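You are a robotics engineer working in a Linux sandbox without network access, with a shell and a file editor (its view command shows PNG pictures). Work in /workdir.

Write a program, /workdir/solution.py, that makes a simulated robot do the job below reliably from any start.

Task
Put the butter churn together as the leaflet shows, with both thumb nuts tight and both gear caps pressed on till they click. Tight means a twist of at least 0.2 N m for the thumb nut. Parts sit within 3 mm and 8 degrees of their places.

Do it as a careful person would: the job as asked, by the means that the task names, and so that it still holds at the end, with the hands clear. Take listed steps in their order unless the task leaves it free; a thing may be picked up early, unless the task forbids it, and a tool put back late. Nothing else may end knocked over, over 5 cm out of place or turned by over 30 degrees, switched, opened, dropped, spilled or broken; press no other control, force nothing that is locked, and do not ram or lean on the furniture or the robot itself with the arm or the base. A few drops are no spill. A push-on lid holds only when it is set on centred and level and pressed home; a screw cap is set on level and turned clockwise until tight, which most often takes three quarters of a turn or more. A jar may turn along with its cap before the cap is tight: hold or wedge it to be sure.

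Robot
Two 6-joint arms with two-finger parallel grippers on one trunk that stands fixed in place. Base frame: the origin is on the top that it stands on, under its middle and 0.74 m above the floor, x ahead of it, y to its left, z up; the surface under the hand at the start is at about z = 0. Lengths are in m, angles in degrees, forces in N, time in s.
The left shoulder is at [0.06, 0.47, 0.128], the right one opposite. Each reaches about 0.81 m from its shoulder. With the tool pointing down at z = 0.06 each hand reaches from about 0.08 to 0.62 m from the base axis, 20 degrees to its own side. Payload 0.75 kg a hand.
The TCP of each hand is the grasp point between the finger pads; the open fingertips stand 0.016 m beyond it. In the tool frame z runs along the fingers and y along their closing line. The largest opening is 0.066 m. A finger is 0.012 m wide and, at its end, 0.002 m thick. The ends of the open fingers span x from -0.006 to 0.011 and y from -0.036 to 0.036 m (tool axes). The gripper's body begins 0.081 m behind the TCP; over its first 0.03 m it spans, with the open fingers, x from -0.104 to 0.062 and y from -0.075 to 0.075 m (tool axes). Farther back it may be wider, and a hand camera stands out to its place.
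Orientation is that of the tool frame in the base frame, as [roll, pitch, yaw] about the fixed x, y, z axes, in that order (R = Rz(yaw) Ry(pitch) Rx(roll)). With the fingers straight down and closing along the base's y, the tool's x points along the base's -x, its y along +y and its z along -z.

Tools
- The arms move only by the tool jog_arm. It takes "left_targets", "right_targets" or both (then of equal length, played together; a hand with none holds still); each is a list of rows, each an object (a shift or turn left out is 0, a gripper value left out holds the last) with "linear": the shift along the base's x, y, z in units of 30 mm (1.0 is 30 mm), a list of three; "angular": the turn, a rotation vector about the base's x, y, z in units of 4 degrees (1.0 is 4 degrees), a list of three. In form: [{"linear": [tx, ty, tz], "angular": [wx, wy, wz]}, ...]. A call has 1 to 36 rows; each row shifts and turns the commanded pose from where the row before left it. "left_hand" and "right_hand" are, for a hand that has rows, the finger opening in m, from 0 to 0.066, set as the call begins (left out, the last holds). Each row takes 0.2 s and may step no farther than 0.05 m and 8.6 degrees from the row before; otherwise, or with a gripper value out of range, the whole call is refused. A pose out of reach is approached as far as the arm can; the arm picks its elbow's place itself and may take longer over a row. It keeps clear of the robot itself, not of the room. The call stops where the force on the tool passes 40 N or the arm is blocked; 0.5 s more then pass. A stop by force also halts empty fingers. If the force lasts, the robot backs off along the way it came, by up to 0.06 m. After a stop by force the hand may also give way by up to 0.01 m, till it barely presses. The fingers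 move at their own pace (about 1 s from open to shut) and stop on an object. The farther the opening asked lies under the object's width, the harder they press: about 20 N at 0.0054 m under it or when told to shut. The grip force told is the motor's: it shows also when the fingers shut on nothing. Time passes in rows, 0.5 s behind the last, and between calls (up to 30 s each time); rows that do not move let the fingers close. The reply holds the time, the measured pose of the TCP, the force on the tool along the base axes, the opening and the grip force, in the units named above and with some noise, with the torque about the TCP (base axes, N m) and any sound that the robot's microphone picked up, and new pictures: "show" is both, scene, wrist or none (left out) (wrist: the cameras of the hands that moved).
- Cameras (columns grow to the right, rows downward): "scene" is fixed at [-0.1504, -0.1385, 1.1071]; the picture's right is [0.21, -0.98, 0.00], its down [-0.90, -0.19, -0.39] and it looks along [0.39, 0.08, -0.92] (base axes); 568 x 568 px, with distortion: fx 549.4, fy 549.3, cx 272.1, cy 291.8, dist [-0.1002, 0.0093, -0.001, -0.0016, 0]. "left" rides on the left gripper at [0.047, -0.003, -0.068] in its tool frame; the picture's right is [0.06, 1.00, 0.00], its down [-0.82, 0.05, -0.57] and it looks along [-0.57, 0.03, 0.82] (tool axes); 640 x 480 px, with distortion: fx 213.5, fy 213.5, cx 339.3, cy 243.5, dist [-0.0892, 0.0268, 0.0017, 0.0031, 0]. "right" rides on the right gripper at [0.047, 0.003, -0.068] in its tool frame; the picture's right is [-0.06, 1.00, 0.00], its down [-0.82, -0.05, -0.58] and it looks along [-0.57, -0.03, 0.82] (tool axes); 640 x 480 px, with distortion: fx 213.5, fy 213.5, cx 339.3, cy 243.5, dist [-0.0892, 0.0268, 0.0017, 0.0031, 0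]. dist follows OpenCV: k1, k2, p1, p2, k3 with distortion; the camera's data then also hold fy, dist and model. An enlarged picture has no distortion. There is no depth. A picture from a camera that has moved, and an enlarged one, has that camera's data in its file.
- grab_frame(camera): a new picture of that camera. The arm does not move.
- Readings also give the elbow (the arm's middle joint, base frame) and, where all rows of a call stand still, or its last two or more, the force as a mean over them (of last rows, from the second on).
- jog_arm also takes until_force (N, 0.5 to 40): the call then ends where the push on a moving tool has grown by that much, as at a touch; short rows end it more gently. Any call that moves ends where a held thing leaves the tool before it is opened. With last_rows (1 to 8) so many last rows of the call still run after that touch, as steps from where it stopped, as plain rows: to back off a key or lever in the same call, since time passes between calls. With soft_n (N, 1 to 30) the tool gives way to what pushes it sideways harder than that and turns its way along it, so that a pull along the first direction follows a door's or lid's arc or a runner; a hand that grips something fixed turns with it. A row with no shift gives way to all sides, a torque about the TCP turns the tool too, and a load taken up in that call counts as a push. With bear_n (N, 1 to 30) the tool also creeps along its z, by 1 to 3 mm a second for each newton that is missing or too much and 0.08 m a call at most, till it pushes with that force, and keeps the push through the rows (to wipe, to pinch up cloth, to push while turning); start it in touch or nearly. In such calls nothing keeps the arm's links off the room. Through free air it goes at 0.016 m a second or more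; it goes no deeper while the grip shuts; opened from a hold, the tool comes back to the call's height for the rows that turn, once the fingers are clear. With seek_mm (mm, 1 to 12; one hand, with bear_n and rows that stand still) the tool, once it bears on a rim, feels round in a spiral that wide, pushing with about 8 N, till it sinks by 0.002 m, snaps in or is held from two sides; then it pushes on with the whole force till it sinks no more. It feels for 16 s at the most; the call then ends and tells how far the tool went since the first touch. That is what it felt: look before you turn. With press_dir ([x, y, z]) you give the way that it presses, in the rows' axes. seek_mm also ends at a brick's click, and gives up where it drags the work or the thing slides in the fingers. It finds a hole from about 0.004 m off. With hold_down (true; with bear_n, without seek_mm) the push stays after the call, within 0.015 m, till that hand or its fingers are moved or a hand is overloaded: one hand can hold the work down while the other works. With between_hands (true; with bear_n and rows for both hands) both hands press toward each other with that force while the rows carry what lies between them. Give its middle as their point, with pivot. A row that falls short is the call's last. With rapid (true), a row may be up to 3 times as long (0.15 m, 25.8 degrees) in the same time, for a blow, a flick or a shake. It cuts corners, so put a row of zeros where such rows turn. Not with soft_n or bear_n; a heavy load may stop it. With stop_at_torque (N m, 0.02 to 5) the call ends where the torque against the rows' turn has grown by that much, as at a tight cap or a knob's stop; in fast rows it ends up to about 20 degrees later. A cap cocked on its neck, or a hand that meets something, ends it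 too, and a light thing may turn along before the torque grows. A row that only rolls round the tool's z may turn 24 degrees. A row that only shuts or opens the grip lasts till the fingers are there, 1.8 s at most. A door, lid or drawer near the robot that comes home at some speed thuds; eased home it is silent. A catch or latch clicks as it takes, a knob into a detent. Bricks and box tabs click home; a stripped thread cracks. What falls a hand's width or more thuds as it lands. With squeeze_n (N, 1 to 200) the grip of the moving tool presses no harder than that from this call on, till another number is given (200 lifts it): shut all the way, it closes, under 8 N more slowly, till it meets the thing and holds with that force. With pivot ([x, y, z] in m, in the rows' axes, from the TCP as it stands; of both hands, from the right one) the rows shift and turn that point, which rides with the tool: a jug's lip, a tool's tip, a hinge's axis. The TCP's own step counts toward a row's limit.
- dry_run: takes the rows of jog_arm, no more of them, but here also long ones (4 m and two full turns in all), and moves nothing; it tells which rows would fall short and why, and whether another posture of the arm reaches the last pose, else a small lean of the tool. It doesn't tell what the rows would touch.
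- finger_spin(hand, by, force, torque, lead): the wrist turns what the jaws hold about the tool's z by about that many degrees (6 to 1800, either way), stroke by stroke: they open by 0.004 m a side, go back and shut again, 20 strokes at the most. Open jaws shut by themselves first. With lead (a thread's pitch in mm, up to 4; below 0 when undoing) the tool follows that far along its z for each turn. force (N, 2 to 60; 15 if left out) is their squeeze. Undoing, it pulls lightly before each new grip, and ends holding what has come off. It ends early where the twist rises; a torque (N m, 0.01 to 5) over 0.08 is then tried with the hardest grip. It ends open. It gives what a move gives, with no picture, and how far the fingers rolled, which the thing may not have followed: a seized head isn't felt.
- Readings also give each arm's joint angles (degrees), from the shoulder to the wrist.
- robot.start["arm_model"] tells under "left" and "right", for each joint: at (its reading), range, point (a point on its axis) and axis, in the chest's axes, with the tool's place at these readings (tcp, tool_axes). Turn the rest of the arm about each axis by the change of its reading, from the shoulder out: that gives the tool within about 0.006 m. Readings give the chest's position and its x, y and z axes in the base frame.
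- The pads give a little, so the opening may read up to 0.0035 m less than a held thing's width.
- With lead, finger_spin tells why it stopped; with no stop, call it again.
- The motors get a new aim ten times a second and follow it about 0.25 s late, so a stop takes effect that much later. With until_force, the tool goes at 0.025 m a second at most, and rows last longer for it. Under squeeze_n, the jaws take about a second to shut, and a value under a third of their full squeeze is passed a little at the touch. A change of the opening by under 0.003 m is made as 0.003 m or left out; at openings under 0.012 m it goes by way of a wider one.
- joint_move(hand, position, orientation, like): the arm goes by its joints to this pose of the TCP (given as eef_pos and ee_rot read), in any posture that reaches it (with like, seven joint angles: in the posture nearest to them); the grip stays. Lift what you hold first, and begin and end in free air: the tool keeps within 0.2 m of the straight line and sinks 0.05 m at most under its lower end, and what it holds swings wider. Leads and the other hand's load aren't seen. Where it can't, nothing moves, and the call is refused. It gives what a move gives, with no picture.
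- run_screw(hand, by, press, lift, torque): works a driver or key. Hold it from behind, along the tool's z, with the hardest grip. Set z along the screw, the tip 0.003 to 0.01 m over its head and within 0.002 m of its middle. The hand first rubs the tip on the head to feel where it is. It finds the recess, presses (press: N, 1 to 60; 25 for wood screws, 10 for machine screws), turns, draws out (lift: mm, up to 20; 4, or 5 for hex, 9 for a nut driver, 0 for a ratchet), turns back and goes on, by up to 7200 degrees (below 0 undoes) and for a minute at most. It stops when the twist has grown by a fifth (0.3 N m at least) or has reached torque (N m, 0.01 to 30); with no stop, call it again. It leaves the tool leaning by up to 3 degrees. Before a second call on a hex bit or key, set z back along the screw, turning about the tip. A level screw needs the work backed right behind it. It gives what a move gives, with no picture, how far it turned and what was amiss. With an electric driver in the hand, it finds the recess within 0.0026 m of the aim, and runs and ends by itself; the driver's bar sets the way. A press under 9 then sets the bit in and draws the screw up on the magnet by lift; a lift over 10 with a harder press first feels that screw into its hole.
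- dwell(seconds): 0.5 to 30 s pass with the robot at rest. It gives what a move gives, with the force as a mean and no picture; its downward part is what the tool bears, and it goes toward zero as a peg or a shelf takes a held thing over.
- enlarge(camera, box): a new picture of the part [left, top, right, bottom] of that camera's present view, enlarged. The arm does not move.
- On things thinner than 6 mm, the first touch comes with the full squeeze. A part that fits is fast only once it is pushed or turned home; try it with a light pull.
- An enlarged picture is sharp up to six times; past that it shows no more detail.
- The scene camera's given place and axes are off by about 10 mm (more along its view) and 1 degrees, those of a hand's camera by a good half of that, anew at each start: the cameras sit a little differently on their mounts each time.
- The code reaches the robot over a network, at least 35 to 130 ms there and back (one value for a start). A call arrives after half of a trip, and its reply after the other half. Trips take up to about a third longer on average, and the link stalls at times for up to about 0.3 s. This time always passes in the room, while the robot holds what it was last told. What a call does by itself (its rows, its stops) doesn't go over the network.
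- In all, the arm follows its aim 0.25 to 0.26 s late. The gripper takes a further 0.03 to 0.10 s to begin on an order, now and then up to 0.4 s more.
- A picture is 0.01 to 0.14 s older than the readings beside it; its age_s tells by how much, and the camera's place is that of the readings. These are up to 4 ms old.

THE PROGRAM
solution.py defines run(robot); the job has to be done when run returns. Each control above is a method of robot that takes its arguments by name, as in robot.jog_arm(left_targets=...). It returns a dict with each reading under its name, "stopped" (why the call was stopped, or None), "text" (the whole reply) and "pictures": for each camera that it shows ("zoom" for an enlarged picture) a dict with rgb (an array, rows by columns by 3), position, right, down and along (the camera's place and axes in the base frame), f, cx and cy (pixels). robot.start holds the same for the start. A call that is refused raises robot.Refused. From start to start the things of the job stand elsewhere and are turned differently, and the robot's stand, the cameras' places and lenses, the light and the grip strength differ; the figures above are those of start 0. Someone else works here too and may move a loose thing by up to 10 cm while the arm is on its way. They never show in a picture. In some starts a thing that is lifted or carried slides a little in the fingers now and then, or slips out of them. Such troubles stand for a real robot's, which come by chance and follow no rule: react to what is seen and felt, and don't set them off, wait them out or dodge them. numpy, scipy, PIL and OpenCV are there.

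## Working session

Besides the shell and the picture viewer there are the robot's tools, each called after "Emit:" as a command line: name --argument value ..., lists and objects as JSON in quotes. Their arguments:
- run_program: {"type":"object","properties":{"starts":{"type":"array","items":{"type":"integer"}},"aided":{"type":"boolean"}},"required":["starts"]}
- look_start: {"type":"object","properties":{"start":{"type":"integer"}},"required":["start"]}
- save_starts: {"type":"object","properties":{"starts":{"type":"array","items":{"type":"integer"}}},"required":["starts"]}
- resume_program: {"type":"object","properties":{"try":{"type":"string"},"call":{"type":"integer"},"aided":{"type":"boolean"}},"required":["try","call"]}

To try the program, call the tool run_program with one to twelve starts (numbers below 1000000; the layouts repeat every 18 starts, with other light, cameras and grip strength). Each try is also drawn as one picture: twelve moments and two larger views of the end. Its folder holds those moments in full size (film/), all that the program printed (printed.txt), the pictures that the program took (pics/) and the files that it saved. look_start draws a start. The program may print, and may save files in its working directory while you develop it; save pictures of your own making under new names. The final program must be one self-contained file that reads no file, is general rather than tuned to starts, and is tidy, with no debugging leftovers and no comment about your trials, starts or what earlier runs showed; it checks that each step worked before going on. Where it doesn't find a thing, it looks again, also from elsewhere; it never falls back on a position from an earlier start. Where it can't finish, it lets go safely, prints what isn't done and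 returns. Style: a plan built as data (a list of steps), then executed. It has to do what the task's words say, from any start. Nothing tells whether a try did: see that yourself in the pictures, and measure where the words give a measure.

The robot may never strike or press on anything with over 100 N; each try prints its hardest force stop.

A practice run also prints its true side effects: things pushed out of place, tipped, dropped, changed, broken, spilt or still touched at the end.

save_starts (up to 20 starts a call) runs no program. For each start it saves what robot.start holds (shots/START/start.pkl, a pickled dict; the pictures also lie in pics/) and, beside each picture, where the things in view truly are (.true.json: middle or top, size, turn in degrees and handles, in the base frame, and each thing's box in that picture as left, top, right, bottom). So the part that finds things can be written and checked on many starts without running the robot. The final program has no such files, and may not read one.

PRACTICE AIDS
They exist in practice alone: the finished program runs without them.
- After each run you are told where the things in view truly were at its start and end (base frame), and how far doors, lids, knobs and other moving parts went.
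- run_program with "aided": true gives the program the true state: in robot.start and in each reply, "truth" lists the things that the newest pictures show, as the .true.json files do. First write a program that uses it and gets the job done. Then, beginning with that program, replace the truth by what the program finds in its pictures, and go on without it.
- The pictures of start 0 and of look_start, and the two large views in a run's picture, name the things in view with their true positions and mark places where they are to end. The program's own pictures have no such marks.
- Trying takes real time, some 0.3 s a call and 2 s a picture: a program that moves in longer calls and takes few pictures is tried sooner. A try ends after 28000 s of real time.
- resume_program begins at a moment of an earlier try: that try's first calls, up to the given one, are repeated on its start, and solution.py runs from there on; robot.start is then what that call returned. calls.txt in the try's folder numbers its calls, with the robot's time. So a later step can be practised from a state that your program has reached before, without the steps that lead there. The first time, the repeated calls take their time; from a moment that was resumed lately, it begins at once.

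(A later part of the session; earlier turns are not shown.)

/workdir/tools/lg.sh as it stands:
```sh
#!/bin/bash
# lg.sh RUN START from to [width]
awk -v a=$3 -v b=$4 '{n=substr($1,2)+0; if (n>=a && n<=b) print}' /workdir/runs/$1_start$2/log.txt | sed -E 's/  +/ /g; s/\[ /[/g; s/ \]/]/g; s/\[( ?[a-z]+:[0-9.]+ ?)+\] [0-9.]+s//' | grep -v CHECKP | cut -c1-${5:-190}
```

```bash
cd /workdir; cat dev/watch.py | head -120; grep -n "setback" runs/026_start1/log.txt | cut -c1-160
```

```text
def _wrap(name,after,before=None):
    f=globals()[name]
    def g(*a,**k):
        if before: before(*a,**k)
        t=time.process_time(); r=f(*a,**k); after(r,time.process_time()-t,*a,**k); return r
    globals()[name]=g
def _nm(shape): return next((k.name for k in KINDS.values() if k.shape is shape),'churn')
Dev.fits=[]
def _bf(r,t,views,shape,guesses,prior,reach,screens=(),reaches=None):
    who=sys._getframe(2).f_code.co_name
    if who!='find_pose': Dev.fits.append((r,views,shape,screens,guesses[0]))
    if who in ('measure_churn','measure_fitted','pinch_nut','find_stand'):
        who=who.replace('measure_','')
        log(f'  fit {who} {_nm(shape)} s={r.score:.2f} n={r.count:.0f} d=',(difference(guesses[0],r.place)*DEG).round(1),'at',r.place[:3,3].round(1),f'yaw {heading(r.place):.0f} tilt {angle_between(r.place[:3,2],Z):.1f}')
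        for v in views[:3]: snap(f'{who} {_nm(shape)}',v,[(shape,r.place)],screens)
_wrap('best_fit',_bf)
_wrap('find_pose',lambda r,t,views,kind,guesses,reach,screens: Dev.fits.append((r,views,kind.shape,screens,guesses[0])))
_wrap('square_up',lambda r,t,scene,arm: log('  SQUARE load yaw %.1f'%wrapped(heading(arm.tool@arm.load.grip)-heading(scene.things[0].place),90),'F',arm.force),lambda scene,arm: log('  square? shaft %.1f load %.1f'%tuple(wrapped(heading(p)-heading(scene.things[0].place),90) for p in (scene.fitted(SHAFT)[0].place,arm.tool@arm.load.grip))))
def truth_of(kind,point):
    c=[t for t in Dev.truth or [] if NAMES.get(t['name']) is kind]
    if not c: return ''
    t=min(c,key=lambda t:np.linalg.norm(1e3*np.array(t['centre'])-point)); return f"TRUE {(1e3*np.array(t['centre'])).round()} foot {1e3*t['foot_top_z'][0]:.0f} yaw {t['yaw']:.0f} tilt {t['tilt']}"
def _guard(name,report):
    f=globals()[name]
    def g(*a,**k):
        Dev.fits=[]; t=time.process_time()
        try: return f(*a,**k)
        finally:
            if Dev.fits: report(time.process_time()-t,*a,**k)
    globals()[name]=g
def _best(kind,tag,t,more=''):
    own=[f for f in Dev.fits if f[2] is kind.shape]; r,views,shape,screens,_=max(own,key=lambda f:merit(f[0])); mid=apply(r.place,kind.middle)
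    rest=' '.join(f'{_nm(f[2])[-4:]}:{f[0].score:.2f}' for f in Dev.fits)
    log(f'  {tag} {kind.name} s={r.score:.2f} n={r.count:.0f} d=',(difference(own[0][4],r.place)*DEG).round(1),'mid',mid.round(1),f'yaw {heading(r.place):.0f} tilt {angle_between(r.place[:3,2],Z):.0f}',more,truth_of(kind,mid),f'[{rest}] {t:.1f}s')
    for v in views: snap(f'{tag} {kind.name}',v,[(shape,r.place)],screens)
_guard('measure_loose',lambda t,scene,arm,thing,base:_best(thing.kind,'loose',t))
_guard('measure_load',lambda t,arm:arm.load and _best(arm.load.kind,'load',t,f'open {arm.opening:.1f} grip {Dev.last[arm.name+"_grip_force"]}'))
def state(arm,goal): return 'off',(arm.tool[:3,3]-goal[:3,3]).round(1),'F',arm.force,'rot',(np.degrees(rotation_vector(arm.tool[:3,:3]@goal[:3,:3].T))).round(1),'open %.1f'%arm.opening
def way_text(w,thing):
    if w.arm is None: return 'none'
    t=thing.place@inverse(w.grip); e=w.end@inverse(w.grip)
    return f'{"" if w.direct else "FERRY "}{w.arm.name} cost {w.cost:.1f} jaws {w.jaws:.0f} pick az {heading(t@turn(Y,180)):.0f} slant {slant(t):.0f} slack {w.arm.slack(t):.0f} | end az {heading(e@turn(Y,180)):.0f} slant {slant(e):.0f} slack {w.arm.slack(e):.0f} at {w.end[:3,3].round()}'
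def _meth(cls,name,after):
    f=getattr(cls,name)
    def g(s,*a,**k):
        n=Dev.calls; t=time.process_time(); r=f(s,*a,**k); Dev.dt=time.process_time()-t; after(s,r,Dev.calls-n,*a,**k); return r
    setattr(cls,name,g)
_meth(Planner,'plan',lambda s,r,n,seat: log('  WAY',s.kind.name,s.thing.middle.round(),way_text(r,s.thing),'%.1fs'%Dev.dt))
_meth(Descent,'approach',lambda s,r,n,h,w: log(f'  approach {h:.1f} in {n}:',*state(s.arm,s.goal)))
_meth(Descent,'sink',lambda s,r,n,h,*a,**k: log(f'  sink {h:.1f} {r} in {n}:',*state(s.arm,s.goal),'behind %.1f'%s.behind))
_meth(Descent,'wiggle',lambda s,r,n,p,d: log(f'  WIGGLE {d}:',*state(s.arm,s.goal),'behind %.1f'%s.behind))
_meth(Descent,'step',lambda s,r,n,d,*a: getattr(Dev,'verbose',0) and log(f'     {d:.1f}',*state(s.arm,s.goal),'behind %.1f'%s.behind))
_meth(Arm,'settle',lambda s,r,n,goal,w: log(f'  settle in {n}:',*state(s,goal)))
_meth(Arm,'roll',lambda s,r,n,deg,*a,**k: deg>0 and log(f'  stroke {deg:.0f} asked {k.get("stop_at_torque")} stopped {r} spin {s.spin:.0f} F',s.force,'T',Dev.last[s.name+'_wrist_torque'],'open %.1f'%s.opening,Dev.last[s.name+"_grip_force"],truth_of(NUT,s.tool[:3,3])))
_meth(Arm,'hold',lambda s,r,n,rows,**k: 'bear_n' in k and log('  bear',k['bear_n'],s.tool[:3,3].round(1),'F',s.force))
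_wrap('inspect',lambda r,t,scene,arm,seat,thing: log(f'  INSPECT {thing.kind.name} height {r:.1f} miss',(thing.place[:3,3]-seat.place(scene)[:3,3]).round(1),truth_of(thing.kind,thing.middle),truth_of(STAND,thing.middle)))
_wrap('locate_camera',lambda r,t,arm: log('  fingers',arm.name,round(arm.mount_score,2)))
_wrap('calibrate',lambda r,t,arms,views: log('  calib %.2f'%r[1],[a.offsets.round(1) for a in arms],'%.0fs'%t))
def _st(r,t,scene,views,wanted):
    log('  things',' | '.join(f'{th.kind.name[-5:]} {th.middle.round()}' for th in scene.things),'%.0fs'%t)
    if START>=0:
        q=r[0][0].cues; c=r[0][0]; im=np.dstack([q['blue']+q['white'],q['green']+q['white']+q['brass']*.7,q['red']+q['white']+q['brass']])+q['wood'][...,None]*.5; im=np.clip(im*255,0,255).astype(np.uint8)
        for th in scene.things: cv2.circle(im,tuple(int(x) for x in ((th.middle[:2]-c.low)/c.pitch)[::-1]),int(th.kind.radius/2)+4,(0,255,255),1)
        cv2.imwrite(f'chart{scene.surveys}.png',im[::-1,::-1])
def _st0(scene,views,wanted):
    if START>=0: Packer(open(f'survey{scene.surveys}.pkl','wb')).dump((scene,[(copy_view(v)) for v in views],wanted))
def copy_view(v): return v
_wrap('study',_st,_st0)
def _action(i,step):
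    f=step.action
    def g(scene,seat):
        log(f'STEP {i} {step.words}'); f(scene,seat)
        if START>=0: checkpoint(scene,str(i))
    step.action=g
for _i,_s in enumerate(PLAN): _action(_i,_s)
def print(*a):
    log('##',*a)
    if a[0].startswith('not done'): Dev.nd=getattr(Dev,'nd',0)+1
    if not a[0].startswith('done') and getattr(Dev,'nd',0)<2: _print(f'{Dev.clock:.0f}s',*a)
NAMES['churn stand']=STAND
32:[124 167s] ## setback (slide a paddle onto the shaft): the paddle sits askew in the fingers
66:[260 314s] ## setback (slide the spacer onto the shaft): the spacer sits askew in the fingers
256:[875 1153s] ## setback (slide the bushing into the lid): a part slipped out of the left hand
263:[912 1234s] ## setback (slide the bushing into the lid): the bushing is not where it was seen
270:[947 1316s] ## setback (slide the bushing into the lid): the bushing is not where it was seen
281:[999 1441s] ## setback (slide the bushing into the lid): the bushing cannot be made out in the fingers
```

```bash
cd /workdir; tools/lg.sh 026 1 75 270 230; ls runs/026_start1/dbg | head -80 | tr '\n' ' '
```

```text
[78 123s] approach 24.0 in 9: off [0.5 -0.2 27.1] F [-1.5 2.5 -2.1] rot [-0.1 -0.2 0.3] open 6.8
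[86 129s] sink 16.0 True in 8: off [0.1 0.4 15.7] F [0.6 -3.6 1.1] rot [0.1 0.1 -0.2] open 6.8 behind 1.2
[95 136s] sink -1.5 False in 9: off [0.9 -1.1 0.3] F [1. -1.1 7.] rot [-0.8 -0.5 0.1] open 6.8 behind 8.3
[103 143s] fit churn stand s=0.53 n=1071 d= [-0.2 -0.3 -0.4 0.1 -0.1 0.2] at [324.3 -51.3 0.2] yaw -86 tilt 0.1
[103 143s] fit fitted shaft s=0.66 n=521 d= [-0.5 0.4 0.9 0.4 -0.2 -1.4] at [324.6 -50.7 27.1] yaw -87 tilt 0.4
[103 143s] INSPECT shaft height 0.9 miss [0.4 0.6 0.9] TRUE [325. -51. 91.] foot 26 yaw -176 tilt 0 TRUE [325. -51. 72.] foot 0 yaw -86 tilt 0
[103 143s] ## done: stand the shaft in the jar's bearing
[103 143s] STEP 1 slide a paddle onto the shaft
[103 143s] WAY paddle [207. 180. 10.] left cost 18.4 jaws 40 pick az -160 slant 11 slack 36 | end az -42 slant 20 slack 16 at [325. -51. 65.] 0.9s
[108 151s] loose paddle s=0.64 n=317 d= [-2. -0.6 -0.5 -0.5 -1.8 -0.2] mid [207. 178.2 20.3] yaw 66 tilt 13 TRUE [205. 177. 20.] foot -4 yaw 67 tilt 13 
[108 151s] WAY paddle [207. 178. 20.] left cost 17.3 jaws 40 pick az -160 slant 9 slack 38 | end az -42 slant 20 slack 16 at [325. -51. 65.] 0.3s
[116 160s] approach 22.1 in 7: off [0.4 1.2 21.3] F [0.5 1.6 0.8] rot [0.1 -0.1 0.2] open 40.0
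[120 163s] sink -0.2 True in 4: off [-0.2 0.8 -0.8] F [0.1 0.3 0.9] rot [-0.1 0.1 0.] open 40.0 behind 1.3
[123 166s] load paddle s=0.60 n=116 d= [-1.5 1.4 2. -2.3 5.8 -0.1] mid [207.9 181.2 21.9] yaw -24 tilt 7 open 23.7 grip 29.7 TRUE [206. 180. 22.] foot 3 yaw 67 tilt 7 
[124 167s] ## setback (slide a paddle onto the shaft): the paddle sits askew in the fingers
[127 172s] load paddle s=0.70 n=116 d= [0. -0.1 -0. -0.8 0.3 0.1] mid [169.8 35.2 56.] yaw 60 tilt 2 open 23.6 grip 30.0 TRUE [170. 33. 56.] foot 43 yaw 151 tilt 3 
[134 177s] approach 24.0 in 7: off [-0.5 0.2 25.] F [0.2 0.4 1.2] rot [-0.2 -0. -0.3] open 23.6
[139 181s] sink 6.0 True in 5: off [1. 0.2 5.6] F [-1.2 -1.2 1.6] rot [0.3 -0.1 -0.] open 23.3 behind 0.4
[143 184s] sink -8.0 False in 4: off [0.3 -1.4 0.8] F [0.4 2.7 12.7] rot [-0.7 -0. 0.] open 23.3 behind 6.0
[146 188s] STEP 1 slide a paddle onto the shaft
[148 188s] WAY paddle [281. 298. 21.] left cost 18.7 jaws 40 pick az -45 slant 17 slack 42 | end az 138 slant 20 slack 17 at [325. -51. 79.] 0.8s
[153 196s] loose paddle s=0.71 n=333 d= [-2.7 0.5 -1.7 -0.5 4.4 0.] mid [279.1 299. 23.8] yaw -0 tilt 0 TRUE [278. 298. 23.] foot 12 yaw -90 tilt 0 
[155 196s] WAY paddle [279. 299. 24.] left cost 18.0 jaws 40 pick az -45 slant 20 slack 17 | end az -42 slant 20 slack 16 at [325. -51. 65.] 0.6s
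[162 205s] approach 13.2 in 6: off [0.5 1.1 13.3] F [1. 0.4 0.7] rot [0.2 -0.1 0.1] open 40.0
[165 207s] sink -0.2 True in 3: off [-0.1 -0.6 -1.1] F [0.8 -0.6 1.5] rot [-0.3 0.1 -0.1] open 40.0 behind 0.3
[168 210s] load paddle s=0.74 n=116 d= [-1.5 1.4 0.2 -0.9 -0.2 0.1] mid [278.2 301.9 23.3] yaw -0 tilt 1 open 24.1 grip 29.8 TRUE [276. 301. 23.] foot 12 yaw -90 tilt 0 
[171 216s] load paddle s=0.65 n=116 d= [0.4 -0.2 -0.3 -0.4 -1.1 0.4] mid [323.2 -46.7 192.6] yaw 3 tilt 1 open 23.9 grip 30.0 TRUE [325. -47. 192.] foot 181 yaw -87 tilt 0 
[175 220s] fit churn churn s=0.48 n=672 d= [0.1 -0.3 -0.4 0.2 -0. 0.2] at [324. -51.4 -0.1] yaw -86 tilt 0.2
[175 220s] fit fitted shaft s=0.52 n=402 d= [-0. 0.2 -0.1 0.2 -0.1 -0.2] at [324.5 -50.8 26.7] yaw -87 tilt 0.3
[177 222s] load paddle s=0.68 n=116 d= [0.7 -0.6 -0.2 -1.8 -1.3 0.1] mid [319.9 -41.8 195.1] yaw 2 tilt 2 open 23.6 grip 30.4 TRUE [321. -42. 195.] foot 182 yaw -88 tilt 2 
[192 234s] approach 110.0 in 15: off [0. -1.7 113.9] F [-1.8 4.8 -1.9] rot [0.1 -0.1 -0.] open 23.5
[195 236s] sink 102.0 True in 3: off [-0.9 -1.9 97.1] F [3.2 -5.4 0.3] rot [0.6 0.3 -0.4] open 23.5 behind 0.0
[222 257s] sink 14.0 True in 27: off [-0.3 0.2 14.2] F [0.5 -2.5 1.1] rot [-0. 0.1 -0.1] open 23.5 behind 2.3
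[223 258s] square? shaft -1.5 load -1.6
[223 258s] SQUARE load yaw -1.6 F [-0.3 -0.1 0.3]
[225 262s] >> jog_arm None left hand out of reach, approached as far as the arm can: row 12 (row 12: the arm is stretched; short by 0.011 m and 0.0 degrees)
[230 265s] fit churn churn s=0.50 n=1144 d= [-0.1 -0. 1.1 0.2 0. 0.1] at [324. -51.4 1.] yaw -86 tilt 0.2
[230 265s] fit fitted paddle s=0.50 n=293 d= [1. -0.6 -1. -0.5 -0.5 -0.6] at [324.6 -51.4 50.8] yaw 2 tilt 0.7
[230 265s] INSPECT paddle height -1.0 miss [1. -0.5 -1.] TRUE [325. -51. 61.] foot 50 yaw -87 tilt 0 TRUE [325. -51. 72.] foot 0 yaw -86 tilt 0
[230 265s] ## done: slide a paddle onto the shaft
[230 265s] STEP 2 slide the spacer onto the shaft
[230 265s] WAY spacer [328. 94. 9.] left cost 19.4 jaws 40 pick az 91 slant 16 slack 33 | end az 138 slant 20 slack 17 at [324. -51. 86.] 3.7s
[235 282s] loose spacer s=0.73 n=207 d= [0.3 2.7 -2.6 35.5 1.8 -5.6] mid [328.5 92.8 13.8] yaw -5 tilt 39 TRUE [328. 94. 12.] foot 0 yaw 2 tilt 39 
[235 282s] WAY spacer [328. 93. 14.] left cost 35.2 jaws 40 pick az 82 slant 14 slack 30 | end az 153 slant 50 slack 28 at [324. -51. 98.] 8.8s
[251 306s] approach 20.6 in 15: off [0.6 0.6 21.] F [-0.6 0.3 0.4] rot [0.1 0.1 -0.] open 40.0
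[256 310s] sink -0.2 True in 5: off [1.3 0.7 -0.6] F [-0.4 0.1 0.5] rot [0.2 0. 0.1] open 40.0 behind 4.5
[259 312s] load spacer s=0.66 n=105 d= [-1.4 -0.1 0.5 2.3 2. -0.] mid [327. 91.9 14.3] yaw 4 tilt 42 open 21.9 grip 29.9 TRUE [327. 93. 13.] foot -1 yaw 7 tilt 41 
[260 314s] ## setback (slide the spacer onto the shaft): the spacer sits askew in the fingers
[263 321s] load spacer s=0.65 n=106 d= [-0. -0.1 -0. -0.1 0. -0.] mid [184.7 -44.9 68.5] yaw -28 tilt 74 open 21.9 grip 29.4 TRUE [186. -45. 68.] foot 52 yaw -39 tilt 74 
001_33_find_stand-stand.jpg 001_33_find_stand-stand.pkl 002_33_find_stand-stand.jpg 002_33_find_stand-stand.pkl 003_33_find_stand-stand.jpg 003_33_find_stand-stand.pkl 004_39_loose-shaft.jpg 004_39_loose-shaft.pkl 005_39_loose-shaft.jpg 005_39_loose-shaft.pkl 006_55_load-shaft.jpg 006_55_load-shaft.pkl 007_61_churn-stand.jpg 007_61_churn-stand.pkl 008_61_churn-stand.jpg 008_61_churn-stand.pkl 009_63_load-shaft.jpg 009_63_load-shaft.pkl 010_67_churn-stand.jpg 010_67_churn-stand.pkl 011_67_churn-stand.jpg 011_67_churn-stand.pkl 012_69_load-shaft.jpg 012_69_load-shaft.pkl 013_103_churn-stand.jpg 013_103_churn-stand.pkl 014_103_churn-stand.jpg 014_103_churn-stand.pkl 015_103_churn-stand.jpg 015_103_churn-stand.pkl 016_103_fitted-shaft.jpg 016_103_fitted-shaft.pkl 017_103_fitted-shaft.jpg 017_103_fitted-shaft.pkl 018_108_loose-paddle.jpg 018_108_loose-paddle.pkl 019_108_loose-paddle.jpg 019_108_loose-paddle.pkl 020_123_load-paddle.jpg 020_123_load-paddle.pkl 021_127_load-paddle.jpg 021_127_load-paddle.pkl 022_153_loose-paddle.jpg 022_153_loose-paddle.pkl 023_153_loose-paddle.jpg 023_153_loose-paddle.pkl 024_168_load-paddle.jpg 024_168_load-paddle.pkl 025_171_load-paddle.jpg 025_171_load-paddle.pkl 026_175_churn-churn.jpg 026_175_churn-churn.pkl 027_175_churn-churn.jpg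 027_175_churn-churn.pkl 028_175_fitted-shaft.jpg 028_175_fitted-shaft.pkl 029_175_fitted-shaft.jpg 029_175_fitted-shaft.pkl 030_177_load-paddle.jpg 030_177_load-paddle.pkl 031_230_churn-churn.jpg 031_230_churn-churn.pkl 032_230_churn-churn.jpg 032_230_churn-churn.pkl 033_230_churn-churn.jpg 033_230_churn-churn.pkl 034_230_fitted-paddle.jpg 034_230_fitted-paddle.pkl 035_230_fitted-paddle.jpg 035_230_fitted-paddle.pkl 036_235_loose-spacer.jpg 036_235_loose-spacer.pkl 037_235_loose-spacer.jpg 037_235_loose-spacer.pkl 038_259_load-spacer.jpg 038_259_load-spacer.pkl 039_263_load-spacer.jpg 039_263_load-spacer.pkl 040_291_loose-spacer.jpg 040_291_loose-spacer.pkl 
```

```bash
cd /workdir; tools/lg.sh 026 1 830 1100 260
```

```text
[830 1082s] fit pinch_nut thumb nut s=0.79 n=97 d= [0.1 0.2 -0.1 -0. -0.1 -2.9] at [329.7 -128.6 127.2] yaw 158 tilt 0.1
[831 1083s] settle in 1: off [-0.6 -0.4 0.3] F [0.1 0.8 0.] rot [-0.2 0.1 0.1] open 39.0
[833 1087s] stroke 36 asked 0.28 stopped True spin -156 F [-0.6 1.4 1.7] T [-0.16, 0.03, -0.13] open 24.8 30.1 TRUE [331. -126. 133.] foot 126 yaw 173 tilt 0
[836 1089s] fit pinch_nut thumb nut s=0.79 n=97 d= [0. 0.2 0.1 -0. -0.1 -0.1] at [329.6 -128.8 127.3] yaw 158 tilt 0.1
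[841 1093s] settle in 5: off [0.8 0.2 0.4] F [0.6 0.8 0.3] rot [0.2 -0. 0.] open 38.8
[843 1097s] stroke 36 asked 0.27 stopped True spin -155 F [0.4 0.7 1.9] T [-0.18, -0.01, -0.08] open 24.8 30.2 TRUE [331. -126. 133.] foot 126 yaw 173 tilt 0
[844 1101s] stroke 24 asked None stopped False spin -132 F [2.4 1.1 -0.7] T [-0.07, 0.03, 0.08] open 25.2 29.6 TRUE [329. -126. 133.] foot 126 yaw 170 tilt 0
[851 1106s] fit churn churn s=0.44 n=845 d= [1. 0.6 -0.5 -0. 0. -1.6] at [326.2 -51.4 -0.6] yaw -88 tilt 0.0
[851 1106s] fit fitted thumb nut s=0.78 n=185 d= [0.1 0.3 0. 0.2 0.1 -1.8] at [328.1 -129.7 126.9] yaw 154 tilt 0.2
[851 1106s] INSPECT thumb nut height 0.0 miss [-0.2 -0.2 0.] TRUE [329. -126. 133.] foot 126 yaw 170 tilt 0 TRUE [327. -48. 72.] foot 0 yaw -88 tilt 0
[851 1106s] ## done: tighten the right thumb nut
[851 1106s] STEP 9 slide the bushing into the lid
[851 1106s] WAY bushing [389. 245. 20.] left cost 15.5 jaws 41 pick az -121 slant 17 slack 38 | end az -89 slant 20 slack 12 at [327. -51. 118.] 1.4s
[857 1125s] loose bushing s=0.75 n=238 d= [-0.4 0.2 -0. -1.9 3.3 0.4] mid [389. 245.7 20.2] yaw -0 tilt 1 TRUE [387. 246. 20.] foot 12 yaw 159 tilt 0 
[857 1125s] WAY bushing [389. 246. 20.] left cost 15.3 jaws 41 pick az -30 slant 20 slack 19 | end az -89 slant 20 slack 12 at [327. -51. 118.] 1.5s
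[863 1139s] approach 11.1 in 5: off [-0.3 -0.3 11.4] F [0.1 0.5 1.3] rot [-0.1 -0.2 -0.3] open 41.0
[866 1141s] sink -0.2 True in 3: off [-0.5 -0. -2.] F [0.4 -0.4 0.5] rot [0. 0.1 0.] open 41.0 behind 0.0
[869 1144s] load bushing s=0.61 n=91 d= [-0.2 -0. 0.8 -0.2 -0.3 0.] mid [388.5 246.1 20.4] yaw 0 tilt 1 open 23.6 grip 30.1 TRUE [387. 247. 20.] foot 12 yaw 159 tilt 0 
[872 1149s] load bushing s=0.57 n=90 d= [-0. 0.1 -0.1 0.1 -0. -0.] mid [334.3 -52.5 192.3] yaw -59 tilt 1 open 23.6 grip 29.9 TRUE [336. -53. 192.] foot 184 yaw 100 tilt 1 
[875 1153s] >> jog_arm stopped in row 6 (left hand): the held thing left the tool; the commanded pose is now the measured one heard: thud | stopped in row 6 (left hand): the held thing left the tool; the commanded pose is now the measured one
[875 1153s] ## setback (slide the bushing into the lid): a part slipped out of the left hand
[907 1191s] calib 0.85 [array([-0.9, -0.2, 0.2, 1.8, -1.2, -1.2]), array([0.4, 0. , -0.1, -2.2, 1.2, -0.3])] 4s
[907 1191s] fit find_stand churn s=0.40 n=1736 d= [-0.6 0.5 -1.8 -0. -0.1 0.] at [326.7 -50.9 -1.8] yaw -88 tilt 0.1
[907 1191s] things stand [327. -51. 71.] | lid [326. -51. 139.] | pacer [327. -50. 78.] | b nut [329. -129. 133.] | b nut [324. 28. 133.] | shaft [328. -50. 90.] | addle [328. -51. 59.] | addle [327. -50. 95.] | wheel [215. -494. 31.] | r cap [455. 268. 20.] |
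[907 1191s] STEP 9 slide the bushing into the lid
[907 1191s] WAY bushing [222. -67. 6.] right cost 14.3 jaws 41 pick az -27 slant 19 slack 32 | end az 31 slant 20 slack 27 at [327. -50. 117.] 2.1s
[912 1234s] loose bushing s=0.43 n=213 d= [5.8 6.7 12.9 62.1 -63.7 -3.3] mid [222.2 -65.9 13.1] yaw -2 tilt 89 TRUE [223. -63. 13.] foot -5 yaw -44 tilt 90 
[912 1234s] ## setback (slide the bushing into the lid): the bushing is not where it was seen
[942 1285s] calib 0.88 [array([-1. , -0.2, 0.2, 1.9, -1.2, -1.3]), array([0.4, 0.1, -0.3, -2.2, 1.3, -0.2])] 4s
[942 1285s] fit find_stand churn s=0.41 n=1739 d= [-0.9 -0.1 -2.4 0.1 0. 0.1] at [326.4 -50.3 -2.4] yaw -88 tilt 0.1
[942 1285s] things stand [326. -50. 70.] | lid [326. -50. 138.] | pacer [326. -49. 77.] | b nut [328. -128. 132.] | b nut [324. 28. 132.] | shaft [327. -49. 89.] | addle [327. -50. 58.] | addle [327. -50. 95.] | wheel [215. -494. 32.] | r cap [455. 268. 20.] |
[942 1285s] STEP 9 slide the bushing into the lid
[942 1285s] WAY bushing [441. -95. 134.] right cost 8.8 jaws 41 pick az 45 slant 12 slack 17 | end az 31 slant 10 slack 22 at [327. -49. 117.] 0.6s
[947 1316s] loose bushing s=0.34 n=150 d= [30.4 -4.2 21.4 -23.7 -81.4 5.8] mid [463.1 -97.6 148.4] yaw 6 tilt 86 TRUE [223. -63. 13.] foot -5 yaw -44 tilt 90 
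[947 1316s] ## setback (slide the bushing into the lid): the bushing is not where it was seen
[977 1362s] calib 0.84 [array([-0.9, -0. , -0. , 1.8, -1.2, -1.1]), array([0.3, 0.1, -0.3, -2.2, 1.3, -0.3])] 4s
[977 1362s] fit find_stand churn s=0.40 n=1759 d= [0.4 1. -2.1 -0. 0.1 0.1] at [327.3 -51. -2.1] yaw -88 tilt 0.0
[977 1362s] things stand [327. -51. 70.] | lid [327. -51. 139.] | pacer [327. -50. 78.] | b nut [329. -129. 132.] | b nut [325. 27. 133.] | shaft [328. -50. 90.] | addle [328. -51. 59.] | addle [328. -50. 95.] | wheel [216. -494. 31.] | r cap [455. 267. 20.] |
[977 1362s] STEP 9 slide the bushing into the lid
[977 1362s] WAY bushing [226. -65. 24.] right cost 12.3 jaws 41 pick az 15 slant 22 slack 35 | end az 31 slant 20 slack 27 at [328. -50. 117.] 1.8s
[982 1397s] loose bushing s=0.53 n=215 d= [1.9 4.5 -3. 60.9 -63.6 2.6] mid [222.4 -65.7 13.3] yaw 4 tilt 90 TRUE [223. -63. 13.] foot -5 yaw -44 tilt 90 
[982 1397s] WAY bushing [222. -66. 13.] right cost 28.8 jaws 41 pick az -132 slant 41 slack 17 | end az 1 slant 50 slack 32 at [328. -50. 117.] 9.4s
[990 1432s] approach 20.4 in 6: off [1.9 -0.7 20.7] F [0.1 -0.7 2.] rot [0.4 -0.3 -0.2] open 41.0
[994 1435s] sink -0.2 True in 4: off [0.6 0.9 -1.1] F [0. 0.2 1.7] rot [0.2 0. 0.1] open 41.0 behind 0.3
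[997 1438s] load bushing s=0.33 n=86 d= [-2.4 -2.8 -0.2 -1.1 1.2 -0.8] mid [223. -66.3 9.6] yaw -6 tilt 89 open 23.6 grip 30.0 TRUE [223. -63. 12.] foot -5 yaw -44 tilt 90 
[999 1441s] ## setback (slide the bushing into the lid): the bushing cannot be made out in the fingers
[1001 1443s] STEP 9 slide the bushing into the lid
[1001 1443s] WAY bushing [223. -66. 13.] right cost 29.9 jaws 41 pick az 49 slant 41 slack 18 | end az -179 slant 50 slack 32 at [328. -50. 117.] 9.3s
[1006 1466s] loose bushing s=0.55 n=229 d= [-0.5 0.2 0.7 0.3 0.1 -5.7] mid [221.9 -66.1 12.2] yaw -11 tilt 90 TRUE [223. -63. 12.] foot -6 yaw -44 tilt 90 
[1006 1466s] WAY bushing [222. -66. 12.] right cost 30.4 jaws 41 pick az 49 slant 41 slack 17 | end az -179 slant 50 slack 32 at [328. -50. 117.] 9.0s
[1014 1492s] approach 20.4 in 7: off [-0.6 -1.2 19.9] F [0.5 0.9 2.3] rot [-0.2 0.1 0.] open 40.6
[1018 1495s] sink -0.2 True in 4: off [-0.9 1. -0.6] F [0.3 1. 1.4] rot [0.1 -0.1 0.5] open 40.6 behind 0.7
[1021 1498s] load bushing s=0.50 n=96 d= [-0. 0.9 -0.4 -1. 0.2 -0.] mid [221.2 -65.7 12.6] yaw -6 tilt 89 open 23.7 grip 30.3 TRUE [222. -63. 12.] foot -6 yaw -45 tilt 90 
[1024 1506s] load bushing s=0.66 n=97 d= [0.1 -0. 0.2 -0.2 -0.2 -0.] mid [326. -44.1 194.4] yaw 119 tilt 3 open 23.7 grip 30.8 TRUE [326. -40. 193.] foot 185 yaw 124 tilt 4 
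[1028 1509s] fit churn churn s=0.49 n=350 d= [1.1 -1.9 1.5 0. 0. 0.3] at [325.4 -52.2 -0.5] yaw -88 tilt 0.0
[1028 1509s] fit fitted shaft s=0.72 n=183 d= [-0. 0.3 -0. 0. -0.1 -0.3] at [326.7 -51.3 26.3] yaw -89 tilt 0.2
[1030 1512s] load bushing s=0.67 n=97 d= [-0. 0. -0. 0.1 0.1 -0.] mid [326. -47. 187.7] yaw 120 tilt 0 open 23.7 grip 30.2 TRUE [327. -43. 187.] foot 179 yaw 125 tilt 1 
[1043 1522s] approach 41.8 in 13: off [0.4 -0.1 41.6] F [0.2 -1. 0.7] rot [0. 0. -0.1] open 23.7
[1048 1526s] sink 33.8 True in 5: off [0.5 0. 34.2] F [1. 0.5 0.7] rot [0.1 -0. -0.3] open 23.7 behind 1.5
[1061 1536s] sink -1.5 False in 13: off [0.9 -0.3 0.7] F [-4.4 -6.2 11.7] rot [0.1 -0.7 -0.3] open 23.7 behind 7.9
[1069 1544s] fit churn churn s=0.43 n=382 d= [-0.3 0.1 -2.1 0. -0. 1.] at [325.5 -51.9 -2.6] yaw -87 tilt 0.0
[1069 1544s] fit fitted bushing s=0.79 n=199 d= [-0.7 0.5 2.5 0.1 -0.3 1.9] at [326.2 -51.8 118.9] yaw 124 tilt 0.3
[1069 1544s] INSPECT bushing height 2.5 miss [-0.1 -0.9 2.5] TRUE [327. -48. 126.] foot 118 yaw 122 tilt 0 TRUE [327. -48. 72.] foot 0 yaw -88 tilt 0
[1069 1544s] ## done: slide the bushing into the lid
[1069 1544s] STEP 10 set the small gear onto the shaft
[1069 1544s] WAY small gear [451. -58. 6.] right cost 19.7 jaws 50 pick az 114 slant 20 slack 14 | end az 17 slant 20 slack 25 at [326. -51. 133.] 1.6s
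[1074 1556s] loose small gear s=0.82 n=277 d= [-0.4 -0.2 0.9 -0. -0.7 29.7] mid [450.5 -58.3 7.1] yaw 39 tilt 0 TRUE [451. -54. 6.] foot 0 yaw 40 tilt 0 
[1074 1556s] WAY small gear [451. -58. 7.] right cost 19.1 jaws 50 pick az -66 slant 20 slack 15 | end az 167 slant 20 slack 21 at [326. -51. 133.] 1.7s
[1080 1580s] approach 13.6 in 5: off [0.4 0.5 15.8] F [-1.6 -2.2 -0.5] rot [0.2 0. 0.4] open 49.7
[1085 1584s] sink -0.2 True in 5: off [-0. 0.6 -0.2] F [0.5 1.2 1.6] rot [0.1 -0.2 0.] open 49.7 behind 9.1
[1088 1586s] load small gear s=0.89 n=142 d= [-2.7 1.9 0.3 -0.2 -0. -0.4] mid [448.9 -58.6 7.4] yaw 38 tilt 0 open 32.5 grip 29.8 TRUE [449. -55. 6.] foot 0 yaw 39 tilt 0 
[1092 1599s] load small gear s=0.82 n=140 d= [-0.1 0.2 -4.3 -0.3 0.9 0.2] mid [333.5 -45.8 194.1] yaw -88 tilt 5 open 32.4 grip 30.2 TRUE [334. -42. 193.] foot 185 yaw -88 tilt 5 
[1096 1604s] fit churn churn s=0.54 n=382 d= [-0.3 0.6 -0.2 0. 0. -0.2] at [326. -51.6 -2.8] yaw -87 tilt 0.0
[1096 1604s] fit fitted shaft s=0.51 n=112 d= [0.1 0. 0.1 -0.4 0.1 -0.7] at [327.3 -50.8 24.1] yaw -89 tilt 0.2
[1098 1608s] load small gear s=0.85 n=140 d= [-0. -0. -0.1 0. -0. -0.] mid [328.8 -49.6 187.7] yaw -89 tilt 0 open 32.4 grip 29.9 TRUE [329. -46. 186.] foot 180 yaw -89 tilt 0 
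```

```bash
cd /workdir; ls dev tools; tail -30 runs/026_start1/printed.txt | cut -c1-300
```

```text
dev:
base0.py
common.py
e1.py
e2.py
e3.py
e4.py
e5.py
e6.py
e7.py
e8.py
e9.py
full.py
harness.py
parts.py
short.py
watch.py

tools:
b1.py
build.py
bundle.py
det.py
dropped.py
ed.py
fake.py
lg.sh
lib.py
loose.py
mock.py
models0.py
mont.py
pairs.py
par.sh
plans.py
plot.py
raw.py
replay.py
surv.py
tilted.py
167s setback (slide a paddle onto the shaft): the paddle sits askew in the fingers
314s setback (slide the spacer onto the shaft): the spacer sits askew in the fingers
1153s setback (slide the bushing into the lid): a part slipped out of the left hand
1234s setback (slide the bushing into the lid): the bushing is not where it was seen
1316s setback (slide the bushing into the lid): the bushing is not where it was seen
1441s setback (slide the bushing into the lid): the bushing cannot be made out in the fingers
end 2104.0 s 1697 calls
```

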